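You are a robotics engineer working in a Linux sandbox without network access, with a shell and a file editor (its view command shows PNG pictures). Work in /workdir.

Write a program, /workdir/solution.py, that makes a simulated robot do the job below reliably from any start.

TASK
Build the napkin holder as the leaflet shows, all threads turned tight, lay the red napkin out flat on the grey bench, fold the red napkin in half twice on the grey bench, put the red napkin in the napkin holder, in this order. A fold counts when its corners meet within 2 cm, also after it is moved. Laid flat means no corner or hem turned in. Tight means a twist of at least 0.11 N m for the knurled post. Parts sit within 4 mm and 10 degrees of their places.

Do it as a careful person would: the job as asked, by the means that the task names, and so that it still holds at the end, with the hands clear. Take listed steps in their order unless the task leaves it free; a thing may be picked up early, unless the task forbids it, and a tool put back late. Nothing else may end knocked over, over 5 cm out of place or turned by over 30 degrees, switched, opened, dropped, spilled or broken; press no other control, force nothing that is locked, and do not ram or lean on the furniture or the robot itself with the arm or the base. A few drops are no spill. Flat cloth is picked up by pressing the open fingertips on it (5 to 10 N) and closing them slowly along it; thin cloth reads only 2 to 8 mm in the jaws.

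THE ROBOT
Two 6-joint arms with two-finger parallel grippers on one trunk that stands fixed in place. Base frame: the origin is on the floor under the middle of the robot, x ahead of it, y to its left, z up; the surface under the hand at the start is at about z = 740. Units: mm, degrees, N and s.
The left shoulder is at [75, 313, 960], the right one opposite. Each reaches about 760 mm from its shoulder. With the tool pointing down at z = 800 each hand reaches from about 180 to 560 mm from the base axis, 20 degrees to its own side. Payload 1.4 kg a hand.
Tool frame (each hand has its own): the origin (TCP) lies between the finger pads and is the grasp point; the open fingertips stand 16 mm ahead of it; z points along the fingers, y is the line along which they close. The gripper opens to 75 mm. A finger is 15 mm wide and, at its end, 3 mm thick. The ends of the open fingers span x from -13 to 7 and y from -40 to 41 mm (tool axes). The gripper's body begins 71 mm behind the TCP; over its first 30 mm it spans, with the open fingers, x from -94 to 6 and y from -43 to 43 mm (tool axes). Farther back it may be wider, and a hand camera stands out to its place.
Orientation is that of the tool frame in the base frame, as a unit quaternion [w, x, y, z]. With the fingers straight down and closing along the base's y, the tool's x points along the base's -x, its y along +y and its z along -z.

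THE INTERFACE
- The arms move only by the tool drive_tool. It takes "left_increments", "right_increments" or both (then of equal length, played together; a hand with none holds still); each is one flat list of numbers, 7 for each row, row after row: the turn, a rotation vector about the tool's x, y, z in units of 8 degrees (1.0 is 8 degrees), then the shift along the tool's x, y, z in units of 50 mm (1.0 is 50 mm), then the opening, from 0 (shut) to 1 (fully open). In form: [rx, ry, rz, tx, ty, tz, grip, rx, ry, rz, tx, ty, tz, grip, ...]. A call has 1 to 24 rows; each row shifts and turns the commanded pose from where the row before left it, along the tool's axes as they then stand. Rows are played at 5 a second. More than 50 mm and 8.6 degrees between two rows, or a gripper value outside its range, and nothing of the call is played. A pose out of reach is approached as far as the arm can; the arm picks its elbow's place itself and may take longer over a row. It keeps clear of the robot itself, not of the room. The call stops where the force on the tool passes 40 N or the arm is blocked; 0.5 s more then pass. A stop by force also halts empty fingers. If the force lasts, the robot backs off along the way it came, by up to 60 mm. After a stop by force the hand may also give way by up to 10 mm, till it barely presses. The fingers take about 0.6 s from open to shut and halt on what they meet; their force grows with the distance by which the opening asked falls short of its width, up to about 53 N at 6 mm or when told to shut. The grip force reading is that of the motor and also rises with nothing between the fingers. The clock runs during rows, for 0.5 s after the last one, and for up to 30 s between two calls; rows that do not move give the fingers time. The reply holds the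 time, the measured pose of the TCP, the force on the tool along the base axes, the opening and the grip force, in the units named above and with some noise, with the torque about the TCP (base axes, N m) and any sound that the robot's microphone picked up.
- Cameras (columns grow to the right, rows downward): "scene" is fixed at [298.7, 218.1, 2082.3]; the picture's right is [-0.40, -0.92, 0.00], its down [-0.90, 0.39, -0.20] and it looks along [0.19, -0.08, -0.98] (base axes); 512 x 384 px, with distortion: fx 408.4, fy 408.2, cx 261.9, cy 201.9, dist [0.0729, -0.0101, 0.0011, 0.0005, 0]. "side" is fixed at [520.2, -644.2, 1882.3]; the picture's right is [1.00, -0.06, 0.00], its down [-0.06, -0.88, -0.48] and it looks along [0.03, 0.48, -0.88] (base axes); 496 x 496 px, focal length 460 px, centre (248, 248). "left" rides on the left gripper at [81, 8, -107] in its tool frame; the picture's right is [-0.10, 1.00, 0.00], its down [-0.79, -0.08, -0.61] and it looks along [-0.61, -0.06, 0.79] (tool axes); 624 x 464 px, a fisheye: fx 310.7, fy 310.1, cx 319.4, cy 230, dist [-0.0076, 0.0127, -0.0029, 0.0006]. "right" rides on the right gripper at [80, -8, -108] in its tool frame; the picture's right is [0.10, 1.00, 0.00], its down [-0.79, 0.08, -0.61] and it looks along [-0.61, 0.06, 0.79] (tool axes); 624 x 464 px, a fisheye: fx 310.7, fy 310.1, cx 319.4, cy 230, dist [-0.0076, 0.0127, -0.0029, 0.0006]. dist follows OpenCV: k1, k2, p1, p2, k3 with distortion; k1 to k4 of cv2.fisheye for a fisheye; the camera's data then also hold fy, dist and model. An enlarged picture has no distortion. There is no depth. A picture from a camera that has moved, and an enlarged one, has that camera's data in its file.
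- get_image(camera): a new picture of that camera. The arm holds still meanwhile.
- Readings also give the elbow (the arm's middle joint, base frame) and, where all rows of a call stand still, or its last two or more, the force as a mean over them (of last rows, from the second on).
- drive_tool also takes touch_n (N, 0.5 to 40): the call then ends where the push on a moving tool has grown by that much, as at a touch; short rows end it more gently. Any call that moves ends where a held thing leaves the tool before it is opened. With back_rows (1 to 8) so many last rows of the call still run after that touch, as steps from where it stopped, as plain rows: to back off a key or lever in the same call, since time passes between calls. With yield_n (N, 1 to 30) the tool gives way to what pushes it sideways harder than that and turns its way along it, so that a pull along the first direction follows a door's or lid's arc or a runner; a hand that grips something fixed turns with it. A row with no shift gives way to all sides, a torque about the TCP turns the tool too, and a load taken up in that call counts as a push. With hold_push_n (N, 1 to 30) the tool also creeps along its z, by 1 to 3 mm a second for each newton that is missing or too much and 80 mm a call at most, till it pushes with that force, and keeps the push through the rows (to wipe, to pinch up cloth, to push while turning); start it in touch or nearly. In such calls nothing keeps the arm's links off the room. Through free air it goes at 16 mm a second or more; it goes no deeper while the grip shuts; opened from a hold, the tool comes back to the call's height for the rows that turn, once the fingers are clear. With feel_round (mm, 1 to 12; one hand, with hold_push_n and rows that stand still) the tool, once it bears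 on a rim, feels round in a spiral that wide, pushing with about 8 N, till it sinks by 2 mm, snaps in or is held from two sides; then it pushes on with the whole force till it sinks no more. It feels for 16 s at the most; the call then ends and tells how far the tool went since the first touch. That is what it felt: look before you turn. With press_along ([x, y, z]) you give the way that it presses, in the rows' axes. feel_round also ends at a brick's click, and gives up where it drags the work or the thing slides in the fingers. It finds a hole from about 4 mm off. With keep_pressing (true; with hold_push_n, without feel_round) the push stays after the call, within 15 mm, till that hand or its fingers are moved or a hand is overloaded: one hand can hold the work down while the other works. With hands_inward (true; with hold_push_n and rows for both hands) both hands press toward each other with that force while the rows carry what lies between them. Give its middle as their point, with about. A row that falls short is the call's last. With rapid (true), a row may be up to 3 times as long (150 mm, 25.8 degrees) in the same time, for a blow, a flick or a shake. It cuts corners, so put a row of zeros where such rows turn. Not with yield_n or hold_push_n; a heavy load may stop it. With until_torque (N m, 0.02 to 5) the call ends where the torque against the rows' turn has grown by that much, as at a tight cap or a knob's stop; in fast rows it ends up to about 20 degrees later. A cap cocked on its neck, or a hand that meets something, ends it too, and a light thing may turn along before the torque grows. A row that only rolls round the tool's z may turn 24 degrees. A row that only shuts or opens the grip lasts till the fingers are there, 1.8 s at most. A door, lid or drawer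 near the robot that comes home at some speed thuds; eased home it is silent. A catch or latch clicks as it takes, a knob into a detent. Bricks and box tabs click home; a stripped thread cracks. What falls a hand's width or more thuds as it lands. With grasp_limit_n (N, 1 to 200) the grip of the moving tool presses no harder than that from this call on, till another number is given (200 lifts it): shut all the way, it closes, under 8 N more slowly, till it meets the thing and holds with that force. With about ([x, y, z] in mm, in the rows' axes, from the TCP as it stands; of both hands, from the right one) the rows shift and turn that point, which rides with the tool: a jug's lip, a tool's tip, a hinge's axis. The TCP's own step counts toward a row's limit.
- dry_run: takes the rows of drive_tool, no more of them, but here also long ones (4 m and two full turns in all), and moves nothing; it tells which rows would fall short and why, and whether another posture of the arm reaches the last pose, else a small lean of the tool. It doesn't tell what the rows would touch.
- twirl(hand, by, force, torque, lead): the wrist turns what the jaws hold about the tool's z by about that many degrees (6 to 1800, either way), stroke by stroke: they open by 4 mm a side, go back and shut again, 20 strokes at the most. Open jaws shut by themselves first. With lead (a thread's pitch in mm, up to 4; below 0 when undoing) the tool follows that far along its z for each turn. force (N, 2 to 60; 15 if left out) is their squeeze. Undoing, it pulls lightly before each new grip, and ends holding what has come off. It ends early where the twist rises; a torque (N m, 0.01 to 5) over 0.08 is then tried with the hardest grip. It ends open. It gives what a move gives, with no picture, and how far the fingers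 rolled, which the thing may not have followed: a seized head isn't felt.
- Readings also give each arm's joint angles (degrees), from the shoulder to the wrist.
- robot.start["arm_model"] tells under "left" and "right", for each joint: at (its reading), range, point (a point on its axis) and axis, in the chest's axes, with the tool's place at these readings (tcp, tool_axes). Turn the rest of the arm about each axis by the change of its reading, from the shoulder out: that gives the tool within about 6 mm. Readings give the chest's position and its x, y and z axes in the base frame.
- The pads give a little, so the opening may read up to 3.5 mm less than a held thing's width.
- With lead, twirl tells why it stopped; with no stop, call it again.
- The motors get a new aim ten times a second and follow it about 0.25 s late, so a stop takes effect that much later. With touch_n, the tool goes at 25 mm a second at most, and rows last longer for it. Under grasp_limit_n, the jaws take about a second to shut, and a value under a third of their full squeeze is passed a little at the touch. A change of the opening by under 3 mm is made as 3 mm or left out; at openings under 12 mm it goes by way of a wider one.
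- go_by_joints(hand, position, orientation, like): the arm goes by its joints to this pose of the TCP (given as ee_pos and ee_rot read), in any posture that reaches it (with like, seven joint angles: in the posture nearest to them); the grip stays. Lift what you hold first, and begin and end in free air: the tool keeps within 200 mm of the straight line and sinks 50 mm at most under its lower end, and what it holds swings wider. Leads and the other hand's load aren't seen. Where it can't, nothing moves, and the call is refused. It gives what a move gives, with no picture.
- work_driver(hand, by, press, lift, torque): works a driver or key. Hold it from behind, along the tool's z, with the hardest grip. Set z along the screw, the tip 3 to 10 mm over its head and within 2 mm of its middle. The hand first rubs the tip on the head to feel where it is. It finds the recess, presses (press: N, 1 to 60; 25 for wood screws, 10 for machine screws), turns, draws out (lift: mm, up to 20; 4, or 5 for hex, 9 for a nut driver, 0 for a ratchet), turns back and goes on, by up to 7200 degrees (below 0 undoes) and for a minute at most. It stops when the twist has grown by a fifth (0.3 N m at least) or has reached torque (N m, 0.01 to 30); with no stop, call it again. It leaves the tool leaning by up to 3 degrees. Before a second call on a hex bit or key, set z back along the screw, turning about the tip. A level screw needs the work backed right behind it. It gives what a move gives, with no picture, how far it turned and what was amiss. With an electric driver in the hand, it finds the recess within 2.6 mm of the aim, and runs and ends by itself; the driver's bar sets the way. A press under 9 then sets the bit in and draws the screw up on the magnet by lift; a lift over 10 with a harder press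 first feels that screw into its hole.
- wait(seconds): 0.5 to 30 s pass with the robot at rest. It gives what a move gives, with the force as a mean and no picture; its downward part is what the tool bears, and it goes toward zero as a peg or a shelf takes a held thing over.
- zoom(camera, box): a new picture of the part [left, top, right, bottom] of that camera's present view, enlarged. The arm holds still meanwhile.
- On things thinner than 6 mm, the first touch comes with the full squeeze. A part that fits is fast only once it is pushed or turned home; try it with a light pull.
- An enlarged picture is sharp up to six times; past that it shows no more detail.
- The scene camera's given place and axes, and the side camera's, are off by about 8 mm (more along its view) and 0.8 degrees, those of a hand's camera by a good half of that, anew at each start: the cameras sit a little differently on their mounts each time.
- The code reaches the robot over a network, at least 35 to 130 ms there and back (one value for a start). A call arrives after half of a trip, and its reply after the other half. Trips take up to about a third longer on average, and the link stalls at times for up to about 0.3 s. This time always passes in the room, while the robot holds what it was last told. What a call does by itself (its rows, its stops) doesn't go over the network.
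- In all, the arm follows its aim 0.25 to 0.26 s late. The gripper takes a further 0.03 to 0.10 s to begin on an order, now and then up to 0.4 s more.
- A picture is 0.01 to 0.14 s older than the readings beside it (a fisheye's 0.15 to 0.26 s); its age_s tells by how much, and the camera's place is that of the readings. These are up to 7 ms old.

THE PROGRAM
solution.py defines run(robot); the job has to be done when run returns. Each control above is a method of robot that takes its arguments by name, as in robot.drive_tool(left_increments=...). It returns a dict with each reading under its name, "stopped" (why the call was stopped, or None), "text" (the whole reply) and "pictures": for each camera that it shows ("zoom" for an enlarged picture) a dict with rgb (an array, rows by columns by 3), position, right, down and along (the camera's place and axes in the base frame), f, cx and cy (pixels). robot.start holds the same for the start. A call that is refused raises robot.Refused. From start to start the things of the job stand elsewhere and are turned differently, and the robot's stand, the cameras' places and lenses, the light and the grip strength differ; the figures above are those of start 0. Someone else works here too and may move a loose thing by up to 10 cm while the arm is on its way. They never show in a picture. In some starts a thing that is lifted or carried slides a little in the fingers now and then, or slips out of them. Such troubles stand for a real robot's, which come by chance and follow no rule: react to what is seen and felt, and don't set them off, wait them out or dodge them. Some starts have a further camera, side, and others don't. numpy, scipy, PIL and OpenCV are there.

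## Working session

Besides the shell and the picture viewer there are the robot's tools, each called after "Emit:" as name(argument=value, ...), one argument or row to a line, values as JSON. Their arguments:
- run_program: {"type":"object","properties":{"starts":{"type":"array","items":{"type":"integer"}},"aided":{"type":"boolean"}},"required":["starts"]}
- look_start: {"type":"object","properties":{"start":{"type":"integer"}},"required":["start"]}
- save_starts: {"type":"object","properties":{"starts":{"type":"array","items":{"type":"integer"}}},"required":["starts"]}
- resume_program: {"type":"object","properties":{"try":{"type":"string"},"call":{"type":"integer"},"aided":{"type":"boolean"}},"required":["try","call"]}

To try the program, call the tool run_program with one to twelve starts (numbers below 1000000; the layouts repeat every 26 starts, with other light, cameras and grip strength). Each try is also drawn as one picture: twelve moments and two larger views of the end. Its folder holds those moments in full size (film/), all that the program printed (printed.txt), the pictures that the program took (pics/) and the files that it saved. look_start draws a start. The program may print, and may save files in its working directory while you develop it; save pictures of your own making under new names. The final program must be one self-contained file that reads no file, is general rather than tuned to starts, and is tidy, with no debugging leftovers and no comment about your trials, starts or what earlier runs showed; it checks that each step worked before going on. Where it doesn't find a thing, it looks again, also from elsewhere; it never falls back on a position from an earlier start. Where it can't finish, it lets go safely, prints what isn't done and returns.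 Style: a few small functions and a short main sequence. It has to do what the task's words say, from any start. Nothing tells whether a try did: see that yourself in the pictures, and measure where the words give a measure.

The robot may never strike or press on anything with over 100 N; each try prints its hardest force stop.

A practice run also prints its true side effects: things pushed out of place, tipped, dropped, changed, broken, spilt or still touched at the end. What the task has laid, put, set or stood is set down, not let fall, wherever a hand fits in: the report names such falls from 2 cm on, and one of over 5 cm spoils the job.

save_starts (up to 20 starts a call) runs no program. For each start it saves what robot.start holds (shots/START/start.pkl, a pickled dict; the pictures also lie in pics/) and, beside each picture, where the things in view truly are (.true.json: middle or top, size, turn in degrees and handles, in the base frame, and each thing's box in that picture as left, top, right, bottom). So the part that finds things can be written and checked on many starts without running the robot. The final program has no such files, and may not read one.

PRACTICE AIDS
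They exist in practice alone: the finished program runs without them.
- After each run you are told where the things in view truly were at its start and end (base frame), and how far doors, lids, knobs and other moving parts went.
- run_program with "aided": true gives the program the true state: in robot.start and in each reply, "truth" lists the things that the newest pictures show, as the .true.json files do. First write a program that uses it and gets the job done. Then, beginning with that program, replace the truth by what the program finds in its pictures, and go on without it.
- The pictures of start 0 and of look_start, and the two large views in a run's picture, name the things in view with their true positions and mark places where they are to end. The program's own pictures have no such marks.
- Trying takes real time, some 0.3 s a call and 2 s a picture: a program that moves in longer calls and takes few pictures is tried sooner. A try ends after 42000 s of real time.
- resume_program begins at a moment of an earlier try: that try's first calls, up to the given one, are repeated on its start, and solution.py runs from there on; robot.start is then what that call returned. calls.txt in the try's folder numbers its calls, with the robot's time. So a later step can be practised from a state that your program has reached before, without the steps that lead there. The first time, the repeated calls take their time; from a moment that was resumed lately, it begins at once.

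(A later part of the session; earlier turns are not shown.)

```bash
cd /workdir; for s in 20 1 3 5 6; do echo "== $s"; grep Trying runs/053_start$s/log.txt | sort | uniq -c; done; grep -v "stroke\|^ *err\|^   t[0-9]" runs/053_start24/log.txt | cut -c1-130 | awk '/snap/{f++} f>=4' | head -60
```

```text
== 20
== 1
      2 Trying again: the left hand missed a post.
== 3
      1 Trying again: a name plate is not where it was.
      3 Trying again: a rail does not snap in.
      5 Trying again: the left hand missed a rail.
== 5
      1 Trying again: the post sits badly in the left hand.
== 6
      2 Trying again: the left hand missed a post.
      1 Trying again: the name plate sits badly in the left hand.
   press 14 [-2.2  0.1 -2.   0.1  0.9 -0.4] [ 0.1  0.8 11. ] snap
   pick left -1.0000000000000018 0 18
   pick left -1.4580475388483558 0 18
[checkpoint fit a name plate: call 468]
   meeting -inf None
Trying again: the name plate sits badly in the left hand.
[checkpoint fit a name plate: call 475]
   pick left 5.411774211337498 77 54
   pick left 5.932004600734791 77 54
[checkpoint fit a name plate: call 501]
   meeting 34.18724407213155 14
[checkpoint fit a name plate: call 519]
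   push name plate (0, 0, 0) [-0.5 -1.1  3.8 -0.3  0.1 -0.2] [-0.7  0.4  7.2] 6.3 err [-2.4 -5.1  3.7] tilt 1/179
   push name plate (0, 3, 0) [-0.3  0.3  3.9 -0.5  0.2 -0.4] [-1.  -2.6  6.8] 6.3 err [-2.4 -3.5  3.8] tilt 1/179
   push name plate (0, -3, 0) [-0.9 -1.7  3.3  0.3  0.5 -0.2] [-0.6  0.8  7.9] 6.1 err [-2.5 -5.9  4.2] tilt 1/179
   push name plate (0, 6, 0) [-1.3  6.3 13.   0.   0.5 -0.2] [-4.7  0.2 23.9] 21.4 err [-4.  -5.9  1.9] tilt 0/179
   push name plate (0, -6, 0) [-0.6 -9.8 11.8 -1.3  0.5  0.5] [-2.5  5.8 14.8] 17.0 err [-3.3 -6.3  2.7] tilt 2/176
   push name plate (0, 9, 0) [-2.4  8.  13.5 -0.6  1.6 -0.5] [-3.   2.  29.5] 23.8 err [-3.9 -5.   0.4] tilt 2/176
   push name plate (0, -9, 0) [ -0.6 -10.   11.3  -1.    0.3  -0.4] [-3.   3.7 14.2] 16.3 err [-2.3 -5.6  2.3] tilt 1/175
   push name plate [1.8 0.  0. ] [-0.2  0.9  4.2  0.   0.4 -0.2] [-1.  -2.2  6.9] 6.6 err [-2.2 -4.1  3.1] tilt 0/176
   push name plate [0.9 1.6 0. ] [ 0.6  0.4 14.2 -0.2  0.3 -0.2] [-2.5  1.9 26.3] 23.4 err [-3.4 -5.4  1.1] tilt 0/176
   push name plate [-0.9  1.6  0. ] [-1.   0.2  4.3 -0.2  0.5 -0.2] [-2.7 -0.9  7.2] 6.8 err [-2.8 -4.9  3.2] tilt 1/176
   push name plate [-1.8  0.   0. ] [-1.   1.   4.1 -0.1  0.4 -0.2] [-0.4 -0.4  7.2] 6.7 err [-3.  -4.1  3.1] tilt 0/177
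   push name plate [-0.9 -1.6  0. ] [-1.2 -0.7  3.9  0.3  0.4 -0.4] [-2.  -0.3  8.6] 6.9 err [-3.  -4.9  2.8] tilt 0/177
   push name plate [ 0.9 -1.6  0. ] [-0.9 -0.2  3.9  0.1  0.7 -0.2] [-1.4  0.4  7.5] 6.5 err [-2.6 -5.3  2.8] tilt 1/177
   push name plate [3.5 0.  0. ] [13.3  1.7  4.   0.1 -1.8  0. ] [0.5 0.1 6. ] 6.1 err [-2.7 -4.7  2.9] tilt 2/177
   push name plate [1.8 3.  0. ] [ 1.4  3.  14.2 -0.6  0.7 -0.2] [-2.3  0.2 24.5] 22.8 err [-3.9 -4.6  1.2] tilt 1/176
   push name plate [-1.7  3.   0. ] [-6.2 -0.  12.3 -0.6  1.5 -0.3] [-6.   1.9 27.7] 22.0 err [-3.7 -5.5  1.3] tilt 2/178
   push name plate [-3.5  0.   0. ] [-3.1 -0.6 14.1 -0.6  0.5 -0.2] [-1.6  0.6 19.6] 20.9 err [-3.  -5.7  3. ] tilt 1/179
   push name plate [-1.8 -3.   0. ] [-0.9 -2.7  3.4  0.3  0.  -0.2] [0.3 1.5 5.8] 5.5 err [-2.5 -5.9  3.4] tilt 0/179
   seated False [ 2.6  2.3 -2.7] 0.5269582095665055 no truth
Trying again: the name plate is not in its slot.
[checkpoint fit a name plate: call 677]
Trying again: a name plate is nowhere to be seen.
[checkpoint fit a name plate: call 741]
Trying again: a name plate is nowhere to be seen.
[checkpoint fit a name plate: call 804]
Trying again: a name plate is nowhere to be seen.
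[checkpoint fit a name plate: call 867]
Trying again: a name plate is nowhere to be seen.
[checkpoint fit a name plate: call 933]
   pick left -inf None None
Trying again: no hand can get at a name plate.
[checkpoint fit a name plate: call 980]
   pick left -inf None None
Trying again: no hand can get at a name plate.
[checkpoint fit a name plate: call 1027]
   pick left -inf None None
Trying again: no hand can get at a name plate.
[checkpoint fit a name plate: call 1074]
Trying again: a name plate is nowhere to be seen.
[checkpoint fit a name plate: call 1141]
Trying again: a name plate is nowhere to be seen.
Traceback (most recent call last):
  File "solution.py", line 2183, in run
    try: f(_Log(robot))
         ~^^^^^^^^^^^^^
  File "solution.py", line 2276, in run
    build_holder(room)
    ~~~~~~~~~~~~^^^^^^
```

```bash
cd /workdir && grep -v "stroke\|^ *err" runs/053_start24/log.txt | cut -c1-100 | grep -B4 -A3 "seated False"; grep -v "stroke\|^ *err\|^   t[0-9]" runs/053_start3/log.txt | cut -c1-120 | awk '/push rail/{f=1} f' | head -64; for s in 1 6; do grep -B5 -A1 "missed" runs/053_start$s/log.txt | grep -v "^   t[0-9]"| cut -c1-100; done
```

```text
   push name plate [-3.5  0.   0. ] [-3.1 -0.6 14.1 -0.6  0.5 -0.2] [-1.6  0.6 19.6] 20.9 err [-3.  
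   push name plate [-1.8 -3.   0. ] [-0.9 -2.7  3.4  0.3  0.  -0.2] [0.3 1.5 5.8] 5.5 err [-2.5 -5.9
   t55 holder 0.92
   t56 seat [0.9 0.9 0.2]
   seated False [ 2.6  2.3 -2.7] 0.5269582095665055 no truth
Trying again: the name plate is not in its slot.
[checkpoint fit a name plate: call 677]
   t57 0.93
   push rail (0, 0, 0) [ 1.8 -0.7 -2.3  0.1 -0.4 -0.1] [3.3 0.5 1.1] -1.9 err [-0.2 -3.4 -2. ] tilt 0/2
   pick left 7.76604442939549 96 20
   pick left 7.617896722406178 96 20
[checkpoint fit a rail: call 361]
   meeting 28.317329491750446 54
[checkpoint fit a rail: call 380]
   push rail (0, 0, 0) [ 1.4  0.7 -0.   0.2 -0.2 -0.3] [ 3.3 -1.4  0.8] 0.2 err [ -6.7 -11.5  -2.2] tilt 0/17
   press 8 [ 1.7 -1.8 -5.2  0.3 -0.5  0.4] [-1.1 -1.2  5.7] 
   press 14 [ 6.8 -1.8 -8.1  0.2 -0.9  0.3] [-0.5 -3.7 11.3] 
   press 20 [ 25.4  -9.9 -41.5  -0.5  -6.1   1.9] [ 2.8 -6.   4.6] 
Trying again: a rail does not snap in.
[checkpoint fit a rail: call 410]
   push rail (0, 0, 0) [ 3.1 -0.2 -4.7  0.1 -0.9  0.5] [ 4.6 -5.2 -1.5] -4.6 err [-19.6 -19.6 -22.3] tilt 1/79
   press 8 [ 10.6  -1.1 -23.5   0.5  -3.3   1.8] [ 0.5  0.3 -0.4] 
Trying again: a rail does not snap in.
[checkpoint fit a rail: call 451]
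   push rail (0, 0, 0) [ 4.2  0.5 -5.6  0.4 -0.9  0.3] [-1.8  1.6  0.5] -5.4 err [-21.3 -19.4 -21.8] tilt 1/79
   press 8 [ 10.2  -0.3 -21.8   0.7  -3.5   1.6] [ 0.8 -0.4 -1.2] 
Trying again: a rail does not snap in.
[checkpoint fit a rail: call 488]
   pick left 6.1475686006140675 258 20
   pick left 3.4826094899182714 256 20
   pick left 6.590927821092091 256 20
Trying again: the left hand missed a rail.
[checkpoint fit a rail: call 536]
   pick left 7.35569041421663 258 20
   pick left 3.4184017189357414 256 20
   pick left 7.343516625017189 256 20
Trying again: the left hand missed a rail.
[checkpoint fit a rail: call 571]
   pick left 7.316099735740761 256 20
   pick left 4.971480865782799 256 20
Trying again: the left hand missed a rail.
[checkpoint fit a rail: call 601]
   pick left 6.68699345964964 258 20
   pick left 4.221700161234477 256 20
   pick left 5.877171087379762 256 20
Trying again: the left hand missed a rail.
[checkpoint fit a rail: call 634]
   pick left 7.030879920648632 258 20
   pick left 5.291049003016448 258 20
Trying again: the left hand missed a rail.
[checkpoint fit a rail: call 665]
   pick left 5.841461311308785 256 20
   pick left 4.567513804213497 256 20
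[checkpoint fit a rail: call 698]
   meeting 43.13317312762594 21
[checkpoint fit a rail: call 718]
   push rail (0, 0, 0) [-1.   0.2 -3.  -0.2  0.3  0.1] [ 4.9 -2.8 -0.7] -3.0 err [-1.9 -6.3 -3.5] tilt 1/3
   [741 heard] snap
   press 8 [-0.8  0.6 -6.  -0.   0.5 -0.1] [-0.4  0.4  6.6] snap
   pick left 5.390035639942551 48 18
Trying again: a name plate is not where it was.
[checkpoint fit a name plate: call 748]
   pick left 5.867111183702874 97 54
   pick left 3.6340352115134245 97 48
[checkpoint fit a name plate: call 780]
   meeting 25.252375926877722 31
[checkpoint fit a name plate: call 800]
   push name plate (0, 0, 0) [ 1.5  2.   9.7  0.2 -0.5  0.1] [-1.6  0.2  4.7] 11.4 err [-1.8 -4.7  0.9] tilt 1/180
   push name plate (0, 3, 0) [ 2.9  3.9  9.4  0.3 -0.9  0.2] [-2.7  1.1  3.8] 10.7 err [-1.5 -5.5  0.6] tilt 1/179
   push name plate (0, -3, 0) [ 1.1 -3.7 -2.  -0.4  0.1  0. ] [ 0.6 -0.3  3.1] -1.0 err [-1.9 -6.4  1.1] tilt 0/180
   seated True [-0.3  1.   0.5] 0.9523587237129943 err [-0.6 -4.8  2.6] tilt 1/179
[checkpoint built: call 849]
   pick left 5.5760736081037345 1899 29.6
       err [ 3.6  2.5 -3.6] tilt 83/84
   pick left 5.478888576622871 1899 29.6
Trying again: the left hand missed a post.
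[checkpoint fit a post: call 76]
--
   pick left 5.858168025381647 1889 29.6
       err [ 2.8  2.4 -4.1] tilt 82/83
   pick left 4.9949141513565944 1889 29.6
Trying again: the left hand missed a post.
[checkpoint fit a post: call 98]
       err [-3.1  5.2 -4.4] tilt 81/83
   pick left 4.955529524401051 757 29.6
       err [ 0.5  2.7 -2.6] tilt 82/83
   pick left 5.1037045864548105 757 29.6
Trying again: the left hand missed a post.
[checkpoint fit a post: call 200]
--
       err [-2.9  4.8 -3.8] tilt 81/83
   pick left 4.437589291786221 757 29.6
       err [ 0.8  3.2 -2.3] tilt 82/83
   pick left 3.9984702060512953 757 29.6
Trying again: the left hand missed a post.
[checkpoint fit a post: call 224]
```

```bash
cd /workdir/dev && python3 - <<'E'
from util import *
for run,n in (('053_start1',76),('053_start6',200),('053_start3',536),('053_start3',601)):
    c=calls(run); print(run)
    for m in range(n-9,n+1):
        k,a,r=c[m]
        if 'left_ee_pos' in r: print('  ',m,len(a.get('left_increments',[]))//7,r['left_ee_pos'],r['left_grip_width'],np.round(r['left_wrist_force']))
c=calls('053_start3')
for m in list(range(368,408)):
    k,a,r=c[m]; t=[(x['centre'],x['yaw'],x['tilt']) for x in r.get('truth',[]) if x['name']=='wire rail' and 'centre' in x and x['centre'][0]>430 or x['name']=='wire rail' and 'centre' in x and x['centre'][1]>-300]
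    print(m,k[:5],r.get('right_ee_pos'),r.get('right_grip_width'),r.get('right_wrist_force'),t)
E
cd ..; grep -n "call 380\]" -A9 runs/053_start3/log.txt | cut -c1-100; sh dev/t.sh 3 520 053_start24 56 053_start3 $(grep "call 380\]" -A7 runs/053_start3/log.txt | grep -o "^   t[0-9]* \(rail\|seat\)" | sed 's/ *t//; s/ .*//' | tr '\n' ' ')
```

```text
053_start1
   69 2 [353.1, 367.7, 793.5] 29.9 [-2. -0.  1.]
   70 3 [358.9, 362.2, 772.5] 29.9 [-7. -1.  5.]
   71 1 [358.7, 361.5, 771.5] 29.6 [-8. -0.  9.]
   72 1 [358.4, 360.4, 769.4] 29.6 [-10.   1.  13.]
   73 1 [358.6, 360.6, 769.1] 29.6 [-6.  5. 15.]
   74 1 [358.8, 360.1, 768.9] 29.4 [-12.   4.  17.]
   75 2 [358.9, 360.0, 768.9] 29.4 [-11.   5.  17.]
   76 2 [339.3, 375.8, 829.2] 29.9 [ 2. -0. -3.]
053_start6
   193 2 [379.0, 246.7, 792.9] 29.5 [-4.  2.  1.]
   194 3 [382.1, 247.9, 774.3] 29.5 [-1. -0.  7.]
   195 1 [381.7, 248.6, 773.2] 29.5 [-4. -3. 11.]
   196 1 [381.0, 248.7, 772.4] 29.5 [-2. -3. 13.]
   197 1 [380.3, 249.0, 771.2] 29.5 [-4. -4. 16.]
   198 1 [380.1, 247.9, 771.9] 29.5 [-3. -0.  3.]
   199 2 [380.1, 248.1, 771.7] 29.5 [-4. -1.  4.]
   200 2 [377.2, 241.4, 831.9] 29.5 [ 0. -0. -3.]
053_start3
   528 2 [378.9, 182.5, 778.3] 20.1 [-5.  3.  1.]
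   529 1 [381.3, 182.0, 777.2] 20.1 [-6.  3.  0.]
   530 3 [383.5, 180.6, 756.1] 20.1 [-2.  1.  6.]
   531 1 [383.6, 181.1, 756.0] 20.1 [0. 0. 6.]
   532 1 [383.4, 181.0, 755.8] 20.1 [-0. -1.  9.]
   533 1 [383.0, 180.8, 755.4] 20.1 [ 0. -1. 14.]
   534 1 [382.8, 180.6, 755.4] 20.1 [ 0. -0. 13.]
   535 2 [382.9, 180.6, 755.5] 20.1 [-0. -1. 13.]
   536 2 [380.8, 181.5, 816.0] 20.1 [ 2. -1. -2.]
053_start3
   593 2 [380.1, 186.1, 779.6] 20.1 [-8.  3.  2.]
   594 1 [380.9, 182.7, 779.0] 20.1 [-5.  1. -1.]
   595 3 [382.8, 181.0, 756.1] 20.1 [0. 1. 4.]
   596 1 [383.1, 181.9, 756.2] 20.1 [ 2. -1.  5.]
   597 1 [383.1, 182.2, 756.1] 20.1 [ 3. -1.  6.]
   598 1 [382.7, 182.3, 755.7] 20.1 [-4.  2.  9.]
   599 1 [382.9, 182.4, 755.7] 20.1 [ 1. -2. 10.]
   600 2 [382.9, 182.4, 755.8] 20.1 [ 3. -3.  9.]
   601 2 [378.6, 182.2, 817.9] 20.1 [-0.  1. -2.]
368 get_i None None None [([342.0, -42.0, 865.0], -146.0, 12), ([602.0, -279.0, 782.0], -138.0, 0)]
369 zoom None None None [([342.0, -42.0, 865.0], -146.0, 12), ([602.0, -279.0, 782.0], -138.0, 0)]
370 drive [350.5, -53.6, 917.5] 18.0 [-0.2, -0.5, 1.0] [([342.0, -42.0, 865.0], -146.0, 12), ([602.0, -279.0, 782.0], -138.0, 0)]
371 drive [347.4, -53.1, 912.8] 18.0 [1.3, 0.8, 0.7] [([342.0, -42.0, 865.0], -146.0, 12), ([602.0, -279.0, 782.0], -138.0, 0)]
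372 drive [347.7, -43.7, 888.7] 18.0 [0.0, -0.9, 1.5] [([342.0, -42.0, 865.0], -146.0, 12), ([602.0, -279.0, 782.0], -138.0, 0)]
373 drive [346.9, -42.0, 887.9] 18.0 [1.0, -0.1, 1.0] [([342.0, -42.0, 865.0], -146.0, 12), ([602.0, -279.0, 782.0], -138.0, 0)]
374 drive [346.9, -42.1, 887.9] 18.0 [0.5, 0.0, 1.5] [([342.0, -42.0, 865.0], -146.0, 12), ([602.0, -279.0, 782.0], -138.0, 0)]
375 drive [347.0, -41.6, 887.2] 18.0 [2.5, 0.1, 0.8] [([342.0, -42.0, 865.0], -146.0, 12), ([602.0, -279.0, 782.0], -138.0, 0)]
376 drive [347.0, -42.4, 885.7] 18.0 [0.2, -0.5, -0.5] [([342.0, -42.0, 865.0], -146.0, 12), ([602.0, -279.0, 782.0], -138.0, 0)]
377 drive [347.8, -42.1, 885.7] 4.4 [-0.9, -1.3, -0.4] [([341.0, -42.0, 865.0], -146.0, 12), ([602.0, -279.0, 782.0], -138.0, 0)]
378 drive [347.7, -42.2, 885.7] 4.8 [-1.5, -1.7, 0.3] [([341.0, -42.0, 865.0], -146.0, 12), ([602.0, -279.0, 782.0], -138.0, 0)]
379 drive [347.7, -42.2, 885.6] 4.8 [-1.0, -0.4, 0.4] [([341.0, -42.0, 865.0], -146.0, 12), ([602.0, -279.0, 782.0], -138.0, 0)]
380 drive [347.7, -42.2, 885.6] 4.8 [-0.9, -1.2, 0.3] [([341.0, -42.0, 865.0], -146.0, 12), ([602.0, -279.0, 782.0], -138.0, 0)]
381 drive [408.7, -450.9, 868.9] 4.8 [-2.1, 2.2, 0.0] [([602.0, -279.0, 782.0], -138.0, 0)]
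382 get_i None None None [([602.0, -279.0, 782.0], -138.0, 0)]
383 zoom None None None [([602.0, -279.0, 782.0], -138.0, 0)]
384 drive [408.1, -450.4, 838.6] 4.8 [1.0, -0.9, 1.6] [([602.0, -279.0, 782.0], -138.0, 0)]
385 drive [407.4, -450.0, 834.1] 4.8 [-0.3, -0.3, 0.6] [([602.0, -279.0, 782.0], -138.0, 0)]
386 drive [409.4, -449.9, 834.5] 4.8 [1.0, -2.0, 0.1] [([602.0, -279.0, 782.0], -138.0, 0)]
387 drive [407.9, -449.5, 833.8] 4.8 [1.2, -1.4, 0.1] [([602.0, -279.0, 782.0], -138.0, 0)]
388 drive [408.0, -449.2, 834.1] 4.8 [2.1, -1.9, 0.3] [([602.0, -279.0, 782.0], -138.0, 0)]
389 drive [408.4, -448.7, 835.1] 4.8 [-0.4, 0.2, -0.2] [([602.0, -279.0, 782.0], -138.0, 0)]
390 get_i None None None [([602.0, -279.0, 782.0], -138.0, 0)]
391 zoom None None None [([602.0, -279.0, 782.0], -138.0, 0)]
392 drive [404.1, -447.5, 825.7] 4.8 [2.4, -1.2, 0.0] [([602.0, -279.0, 782.0], -138.0, 0)]
393 drive [404.1, -447.5, 825.7] 4.8 [-1.2, 1.0, 1.0] [([602.0, -279.0, 782.0], -138.0, 0)]
394 drive [405.7, -450.4, 824.7] 4.8 [1.3, -0.9, -0.4] [([602.0, -279.0, 782.0], -138.0, 0)]
395 drive [405.7, -449.3, 824.4] 4.8 [0.3, -0.5, -0.7] [([602.0, -279.0, 782.0], -138.0, 0)]
396 drive [403.9, -448.5, 822.9] 4.8 [4.5, -4.8, -0.7] [([602.0, -279.0, 782.0], -138.0, 0)]
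397 drive [403.1, -445.7, 821.0] 4.8 [0.2, 0.6, 0.4] [([602.0, -279.0, 782.0], -138.0, 0)]
398 get_i None None None [([602.0, -279.0, 782.0], -138.0, 0)]
399 zoom None None None [([602.0, -279.0, 782.0], -138.0, 0)]
400 drive [404.3, -448.3, 819.1] 4.8 [6.1, -5.9, 0.3] [([602.0, -279.0, 782.0], -138.0, 0)]
401 drive [403.4, -448.5, 819.8] 4.8 [-1.2, 0.6, 0.6] [([602.0, -279.0, 782.0], -138.0, 0)]
402 drive [404.3, -448.6, 820.3] 4.8 [-1.4, 1.1, -0.2] [([602.0, -279.0, 782.0], -138.0, 0)]
403 drive [404.5, -448.6, 820.1] 4.8 [0.3, 0.7, 1.7] [([602.0, -279.0, 782.0], -138.0, 0)]
404 drive [405.3, -447.5, 820.7] 4.8 [1.0, 0.0, 0.8] [([602.0, -279.0, 782.0], -138.0, 0)]
405 drive [404.4, -446.9, 817.4] 4.8 [-2.7, 2.3, 0.6] [([602.0, -279.0, 782.0], -138.0, 0)]
406 drive [404.2, -448.7, 804.4] 4.8 [3.3, -1.4, 0.8] [([602.0, -279.0, 782.0], -138.0, 0)]
407 drive [402.5, -446.8, 799.3] 4.4 [-1.1, -1.2, 5.7] [([602.0, -279.0, 782.0], -138.0, 0)]
102:[checkpoint fit a rail: call 380]
103-   t54 rail 0.76 a7
104-   t55 holder 1.00
105-   t56 seat [1.  0.9 0.8]
106-   t57 holder 1.00
107-   t58 seat [1.  0.9 0.8]
108-   push rail (0, 0, 0) [ 1.4  0.7 -0.   0.2 -0.2 -0.3] [ 3.3 -1.4  0.8] 0.2 err [ -6.7 -11.5  -2
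109-   press 8 [ 1.7 -1.8 -5.2  0.3 -0.5  0.4] [-1.1 -1.2  5.7] 
110-   press 14 [ 6.8 -1.8 -8.1  0.2 -0.9  0.3] [-0.5 -3.7 11.3] 
111-   press 20 [ 25.4  -9.9 -41.5  -0.5  -6.1   1.9] [ 2.8 -6.   4.6] 
```

View /workdir/a.png

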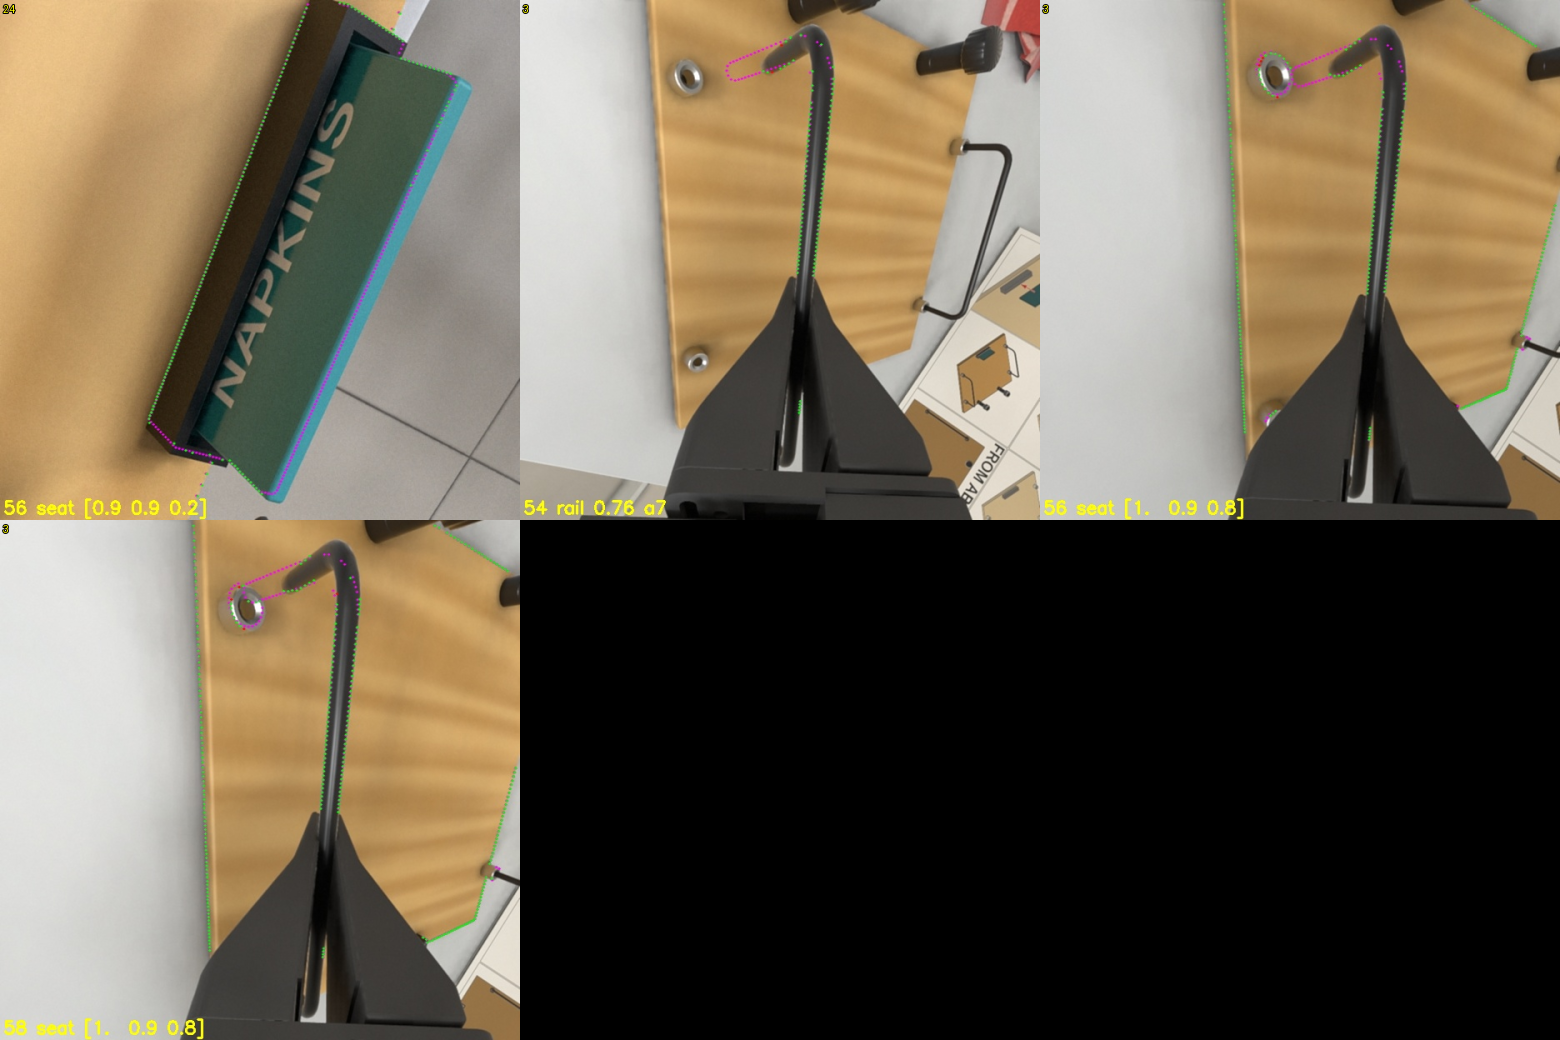

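```bash
cd /workdir/dev && python3 - <<'E'
from util import *
import glob
ims=[]
for run,n in (('053_start3',748),('053_start24',475),('052_start0',430)):
    room=ck(run,n); part=room.parts[4]; c=calls(run)
    m=next(m for m in range(n,0,-1) if c[m][0]=='zoom'); v=View(c[m][2]['pictures']['zoom']); v.pose=room.rig.scene_pose
    s=np.sign(part.pose[2,0])
    g=np.dstack(np.meshgrid([2*s],np.arange(-38,38,.25)*s,np.arange(44,-4,-.25),indexing='ij')).squeeze() if 0 else np.stack(np.meshgrid(np.arange(44,-4,-.25),np.arange(-38,38,.25)*s,indexing='ij'),-1)
    P=np.dstack([np.full(g.shape[:2],2*s),g[...,1],g[...,0]])
    im=sample(v.rgb,v.project(carry(part.pose,P))); ims.append(im)
    t=sample(tone(v,'teal'),v.project(carry(part.pose,P)))[:,40:-40].mean(1)
    print(run,[(int(z),round(float(a),2)) for z,a in zip(g[::8,0,0],t[::8])])
mont(ims,'/workdir/a.png',3,1.5)
for run in ('053_start24','053_start6','052_start0'):
    cks=sorted(int(f.split('ck_')[1][:-4]) for f in glob.glob(f'/workdir/runs/{run}/ck_*'))
    for n in cks:
        room=ck(run,n)
        if room.parts[3].fast: break
    part=room.parts[4]; L=room.rig.left; L.part=None; part.pose=room.board@shift(0,-128,9)@turn(Z,90); room.mishaps=0; room.chance=np.random.default_rng(0)
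    w=seating_grips(room,part); m,o=pick_margins(room,L,part)
    print(run,n,'last ok',w[0]); print('  ',[(k,round(m[k],1),round(gaps_beside(PLATE,inv(PLATE.grips[k]),4,w[0]).max(),1)) for k in range(PLATE.last,PLATE.last+24) if m[k]>-9])
E
```

```text
053_start3 [(44, -0.05), (42, -0.05), (40, -0.05), (38, -0.05), (36, -0.05), (34, -0.05), (32, -0.05), (30, -0.05), (28, -0.05), (26, -0.04), (24, -0.04), (22, -0.04), (20, -0.04), (18, -0.04), (16, -0.04), (14, -0.04), (12, -0.04), (10, -0.04), (8, -0.04), (6, -0.04), (4, -0.04), (2, -0.04), (0, -0.04), (-2, -0.04)]
053_start24 [(44, -0.32), (42, -0.32), (40, -0.32), (38, -0.32), (36, -0.32), (34, -0.32), (32, -0.32), (30, -0.32), (28, -0.32), (26, -0.32), (24, -0.33), (22, -0.33), (20, -0.33), (18, -0.33), (16, -0.33), (14, -0.33), (12, -0.33), (10, -0.33), (8, -0.33), (6, -0.33), (4, -0.33), (2, -0.33), (0, -0.33), (-2, -0.33)]
052_start0 [(44, 0.0), (42, 0.0), (40, 0.0), (38, 0.0), (36, 0.0), (34, 0.0), (32, 0.0), (30, 0.0), (28, 0.0), (26, 0.0), (24, 0.0), (22, 0.0), (20, 0.0), (18, 0.0), (16, 0.0), (14, 0.0), (12, 0.0), (10, 0.0), (8, 0.0), (6, 0.0), (4, 0.0), (2, 0.0), (0, 0.0), (-2, 0.0)]
053_start24 468 last ok [ 0  1  2  3  4  5  6  7  8  9 10 11 12 13 14 15 16 17 18 19 20 21 22 23 24 25 27 28 29 30 31 32 33 34 35 36 37 38 40 41]
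   [(42, np.float64(6.0), np.float64(-27.6)), (43, np.float64(6.0), np.float64(-26.2)), (44, np.float64(6.0), np.float64(-28.1)), (45, np.float64(2.2), np.float64(-21.1)), (54, np.float64(6.0), np.float64(-26.2)), (55, np.float64(6.0), np.float64(-27.6)), (56, np.float64(6.0), np.float64(-21.1)), (57, np.float64(6.0), np.float64(-28.1)), (58, np.float64(6.0), np.float64(-3.7)), (59, np.float64(6.0), np.float64(4.2))]
053_start6 466 last ok [ 0  1  2  3  4  5  6  9 10 13 14 15 16 17 18 19 20 23 24 27 28 29 30 31 32 33 34 37 38 41]
   [(42, np.float64(6.0), np.float64(-35.1)), (43, np.float64(6.0), np.float64(-42.4)), (44, np.float64(6.0), np.float64(-30.4)), (45, np.float64(6.0), np.float64(-21.1)), (47, np.float64(6.0), np.float64(-14.6)), (49, np.float64(-4.4), np.float64(-7.6)), (54, np.float64(2.6), np.float64(-42.4)), (55, np.float64(6.0), np.float64(-35.1)), (57, np.float64(6.0), np.float64(-30.4))]
052_start0 421 last ok [ 0  1  2  3  4  5  6  9 10 13 14 15 16 17 18 19 20 23 24 27 28 29 30 31 32 33 34 37 38 41]
   [(42, np.float64(6.0), np.float64(-35.1)), (43, np.float64(6.0), np.float64(-42.4)), (44, np.float64(6.0), np.float64(-30.4)), (45, np.float64(6.0), np.float64(-21.1)), (46, np.float64(6.0), np.float64(4.2)), (47, np.float64(2.8), np.float64(-14.6)), (54, np.float64(6.0), np.float64(-42.4)), (55, np.float64(6.0), np.float64(-35.1)), (56, np.float64(6.0), np.float64(-21.1)), (57, np.float64(6.0), np.float64(-30.4)), (58, np.float64(5.0), np.float64(-14.6)), (59, np.float64(-6.6), np.float64(4.2))]
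```

View /workdir/a.png

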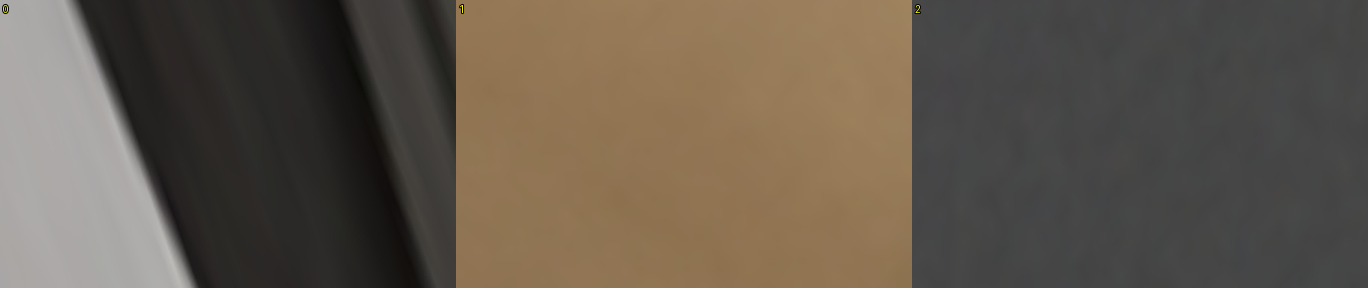

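```bash
cd /workdir && ls && wc -l src/*.py
```

```text
a.png
build.py
cache
dev
pics
runs
shots
solution.py
src
start0
tests
   227 src/a_geometry.py
   164 src/a_vision.py
    64 src/a_zshapes.py
   192 src/b_robot.py
   174 src/c_plan.py
   205 src/d_survey.py
   299 src/e_parts.py
   519 src/f_assemble.py
    53 src/g_cloth.py
   126 src/h_handling.py
    73 src/i_drape.py
  2096 total
```

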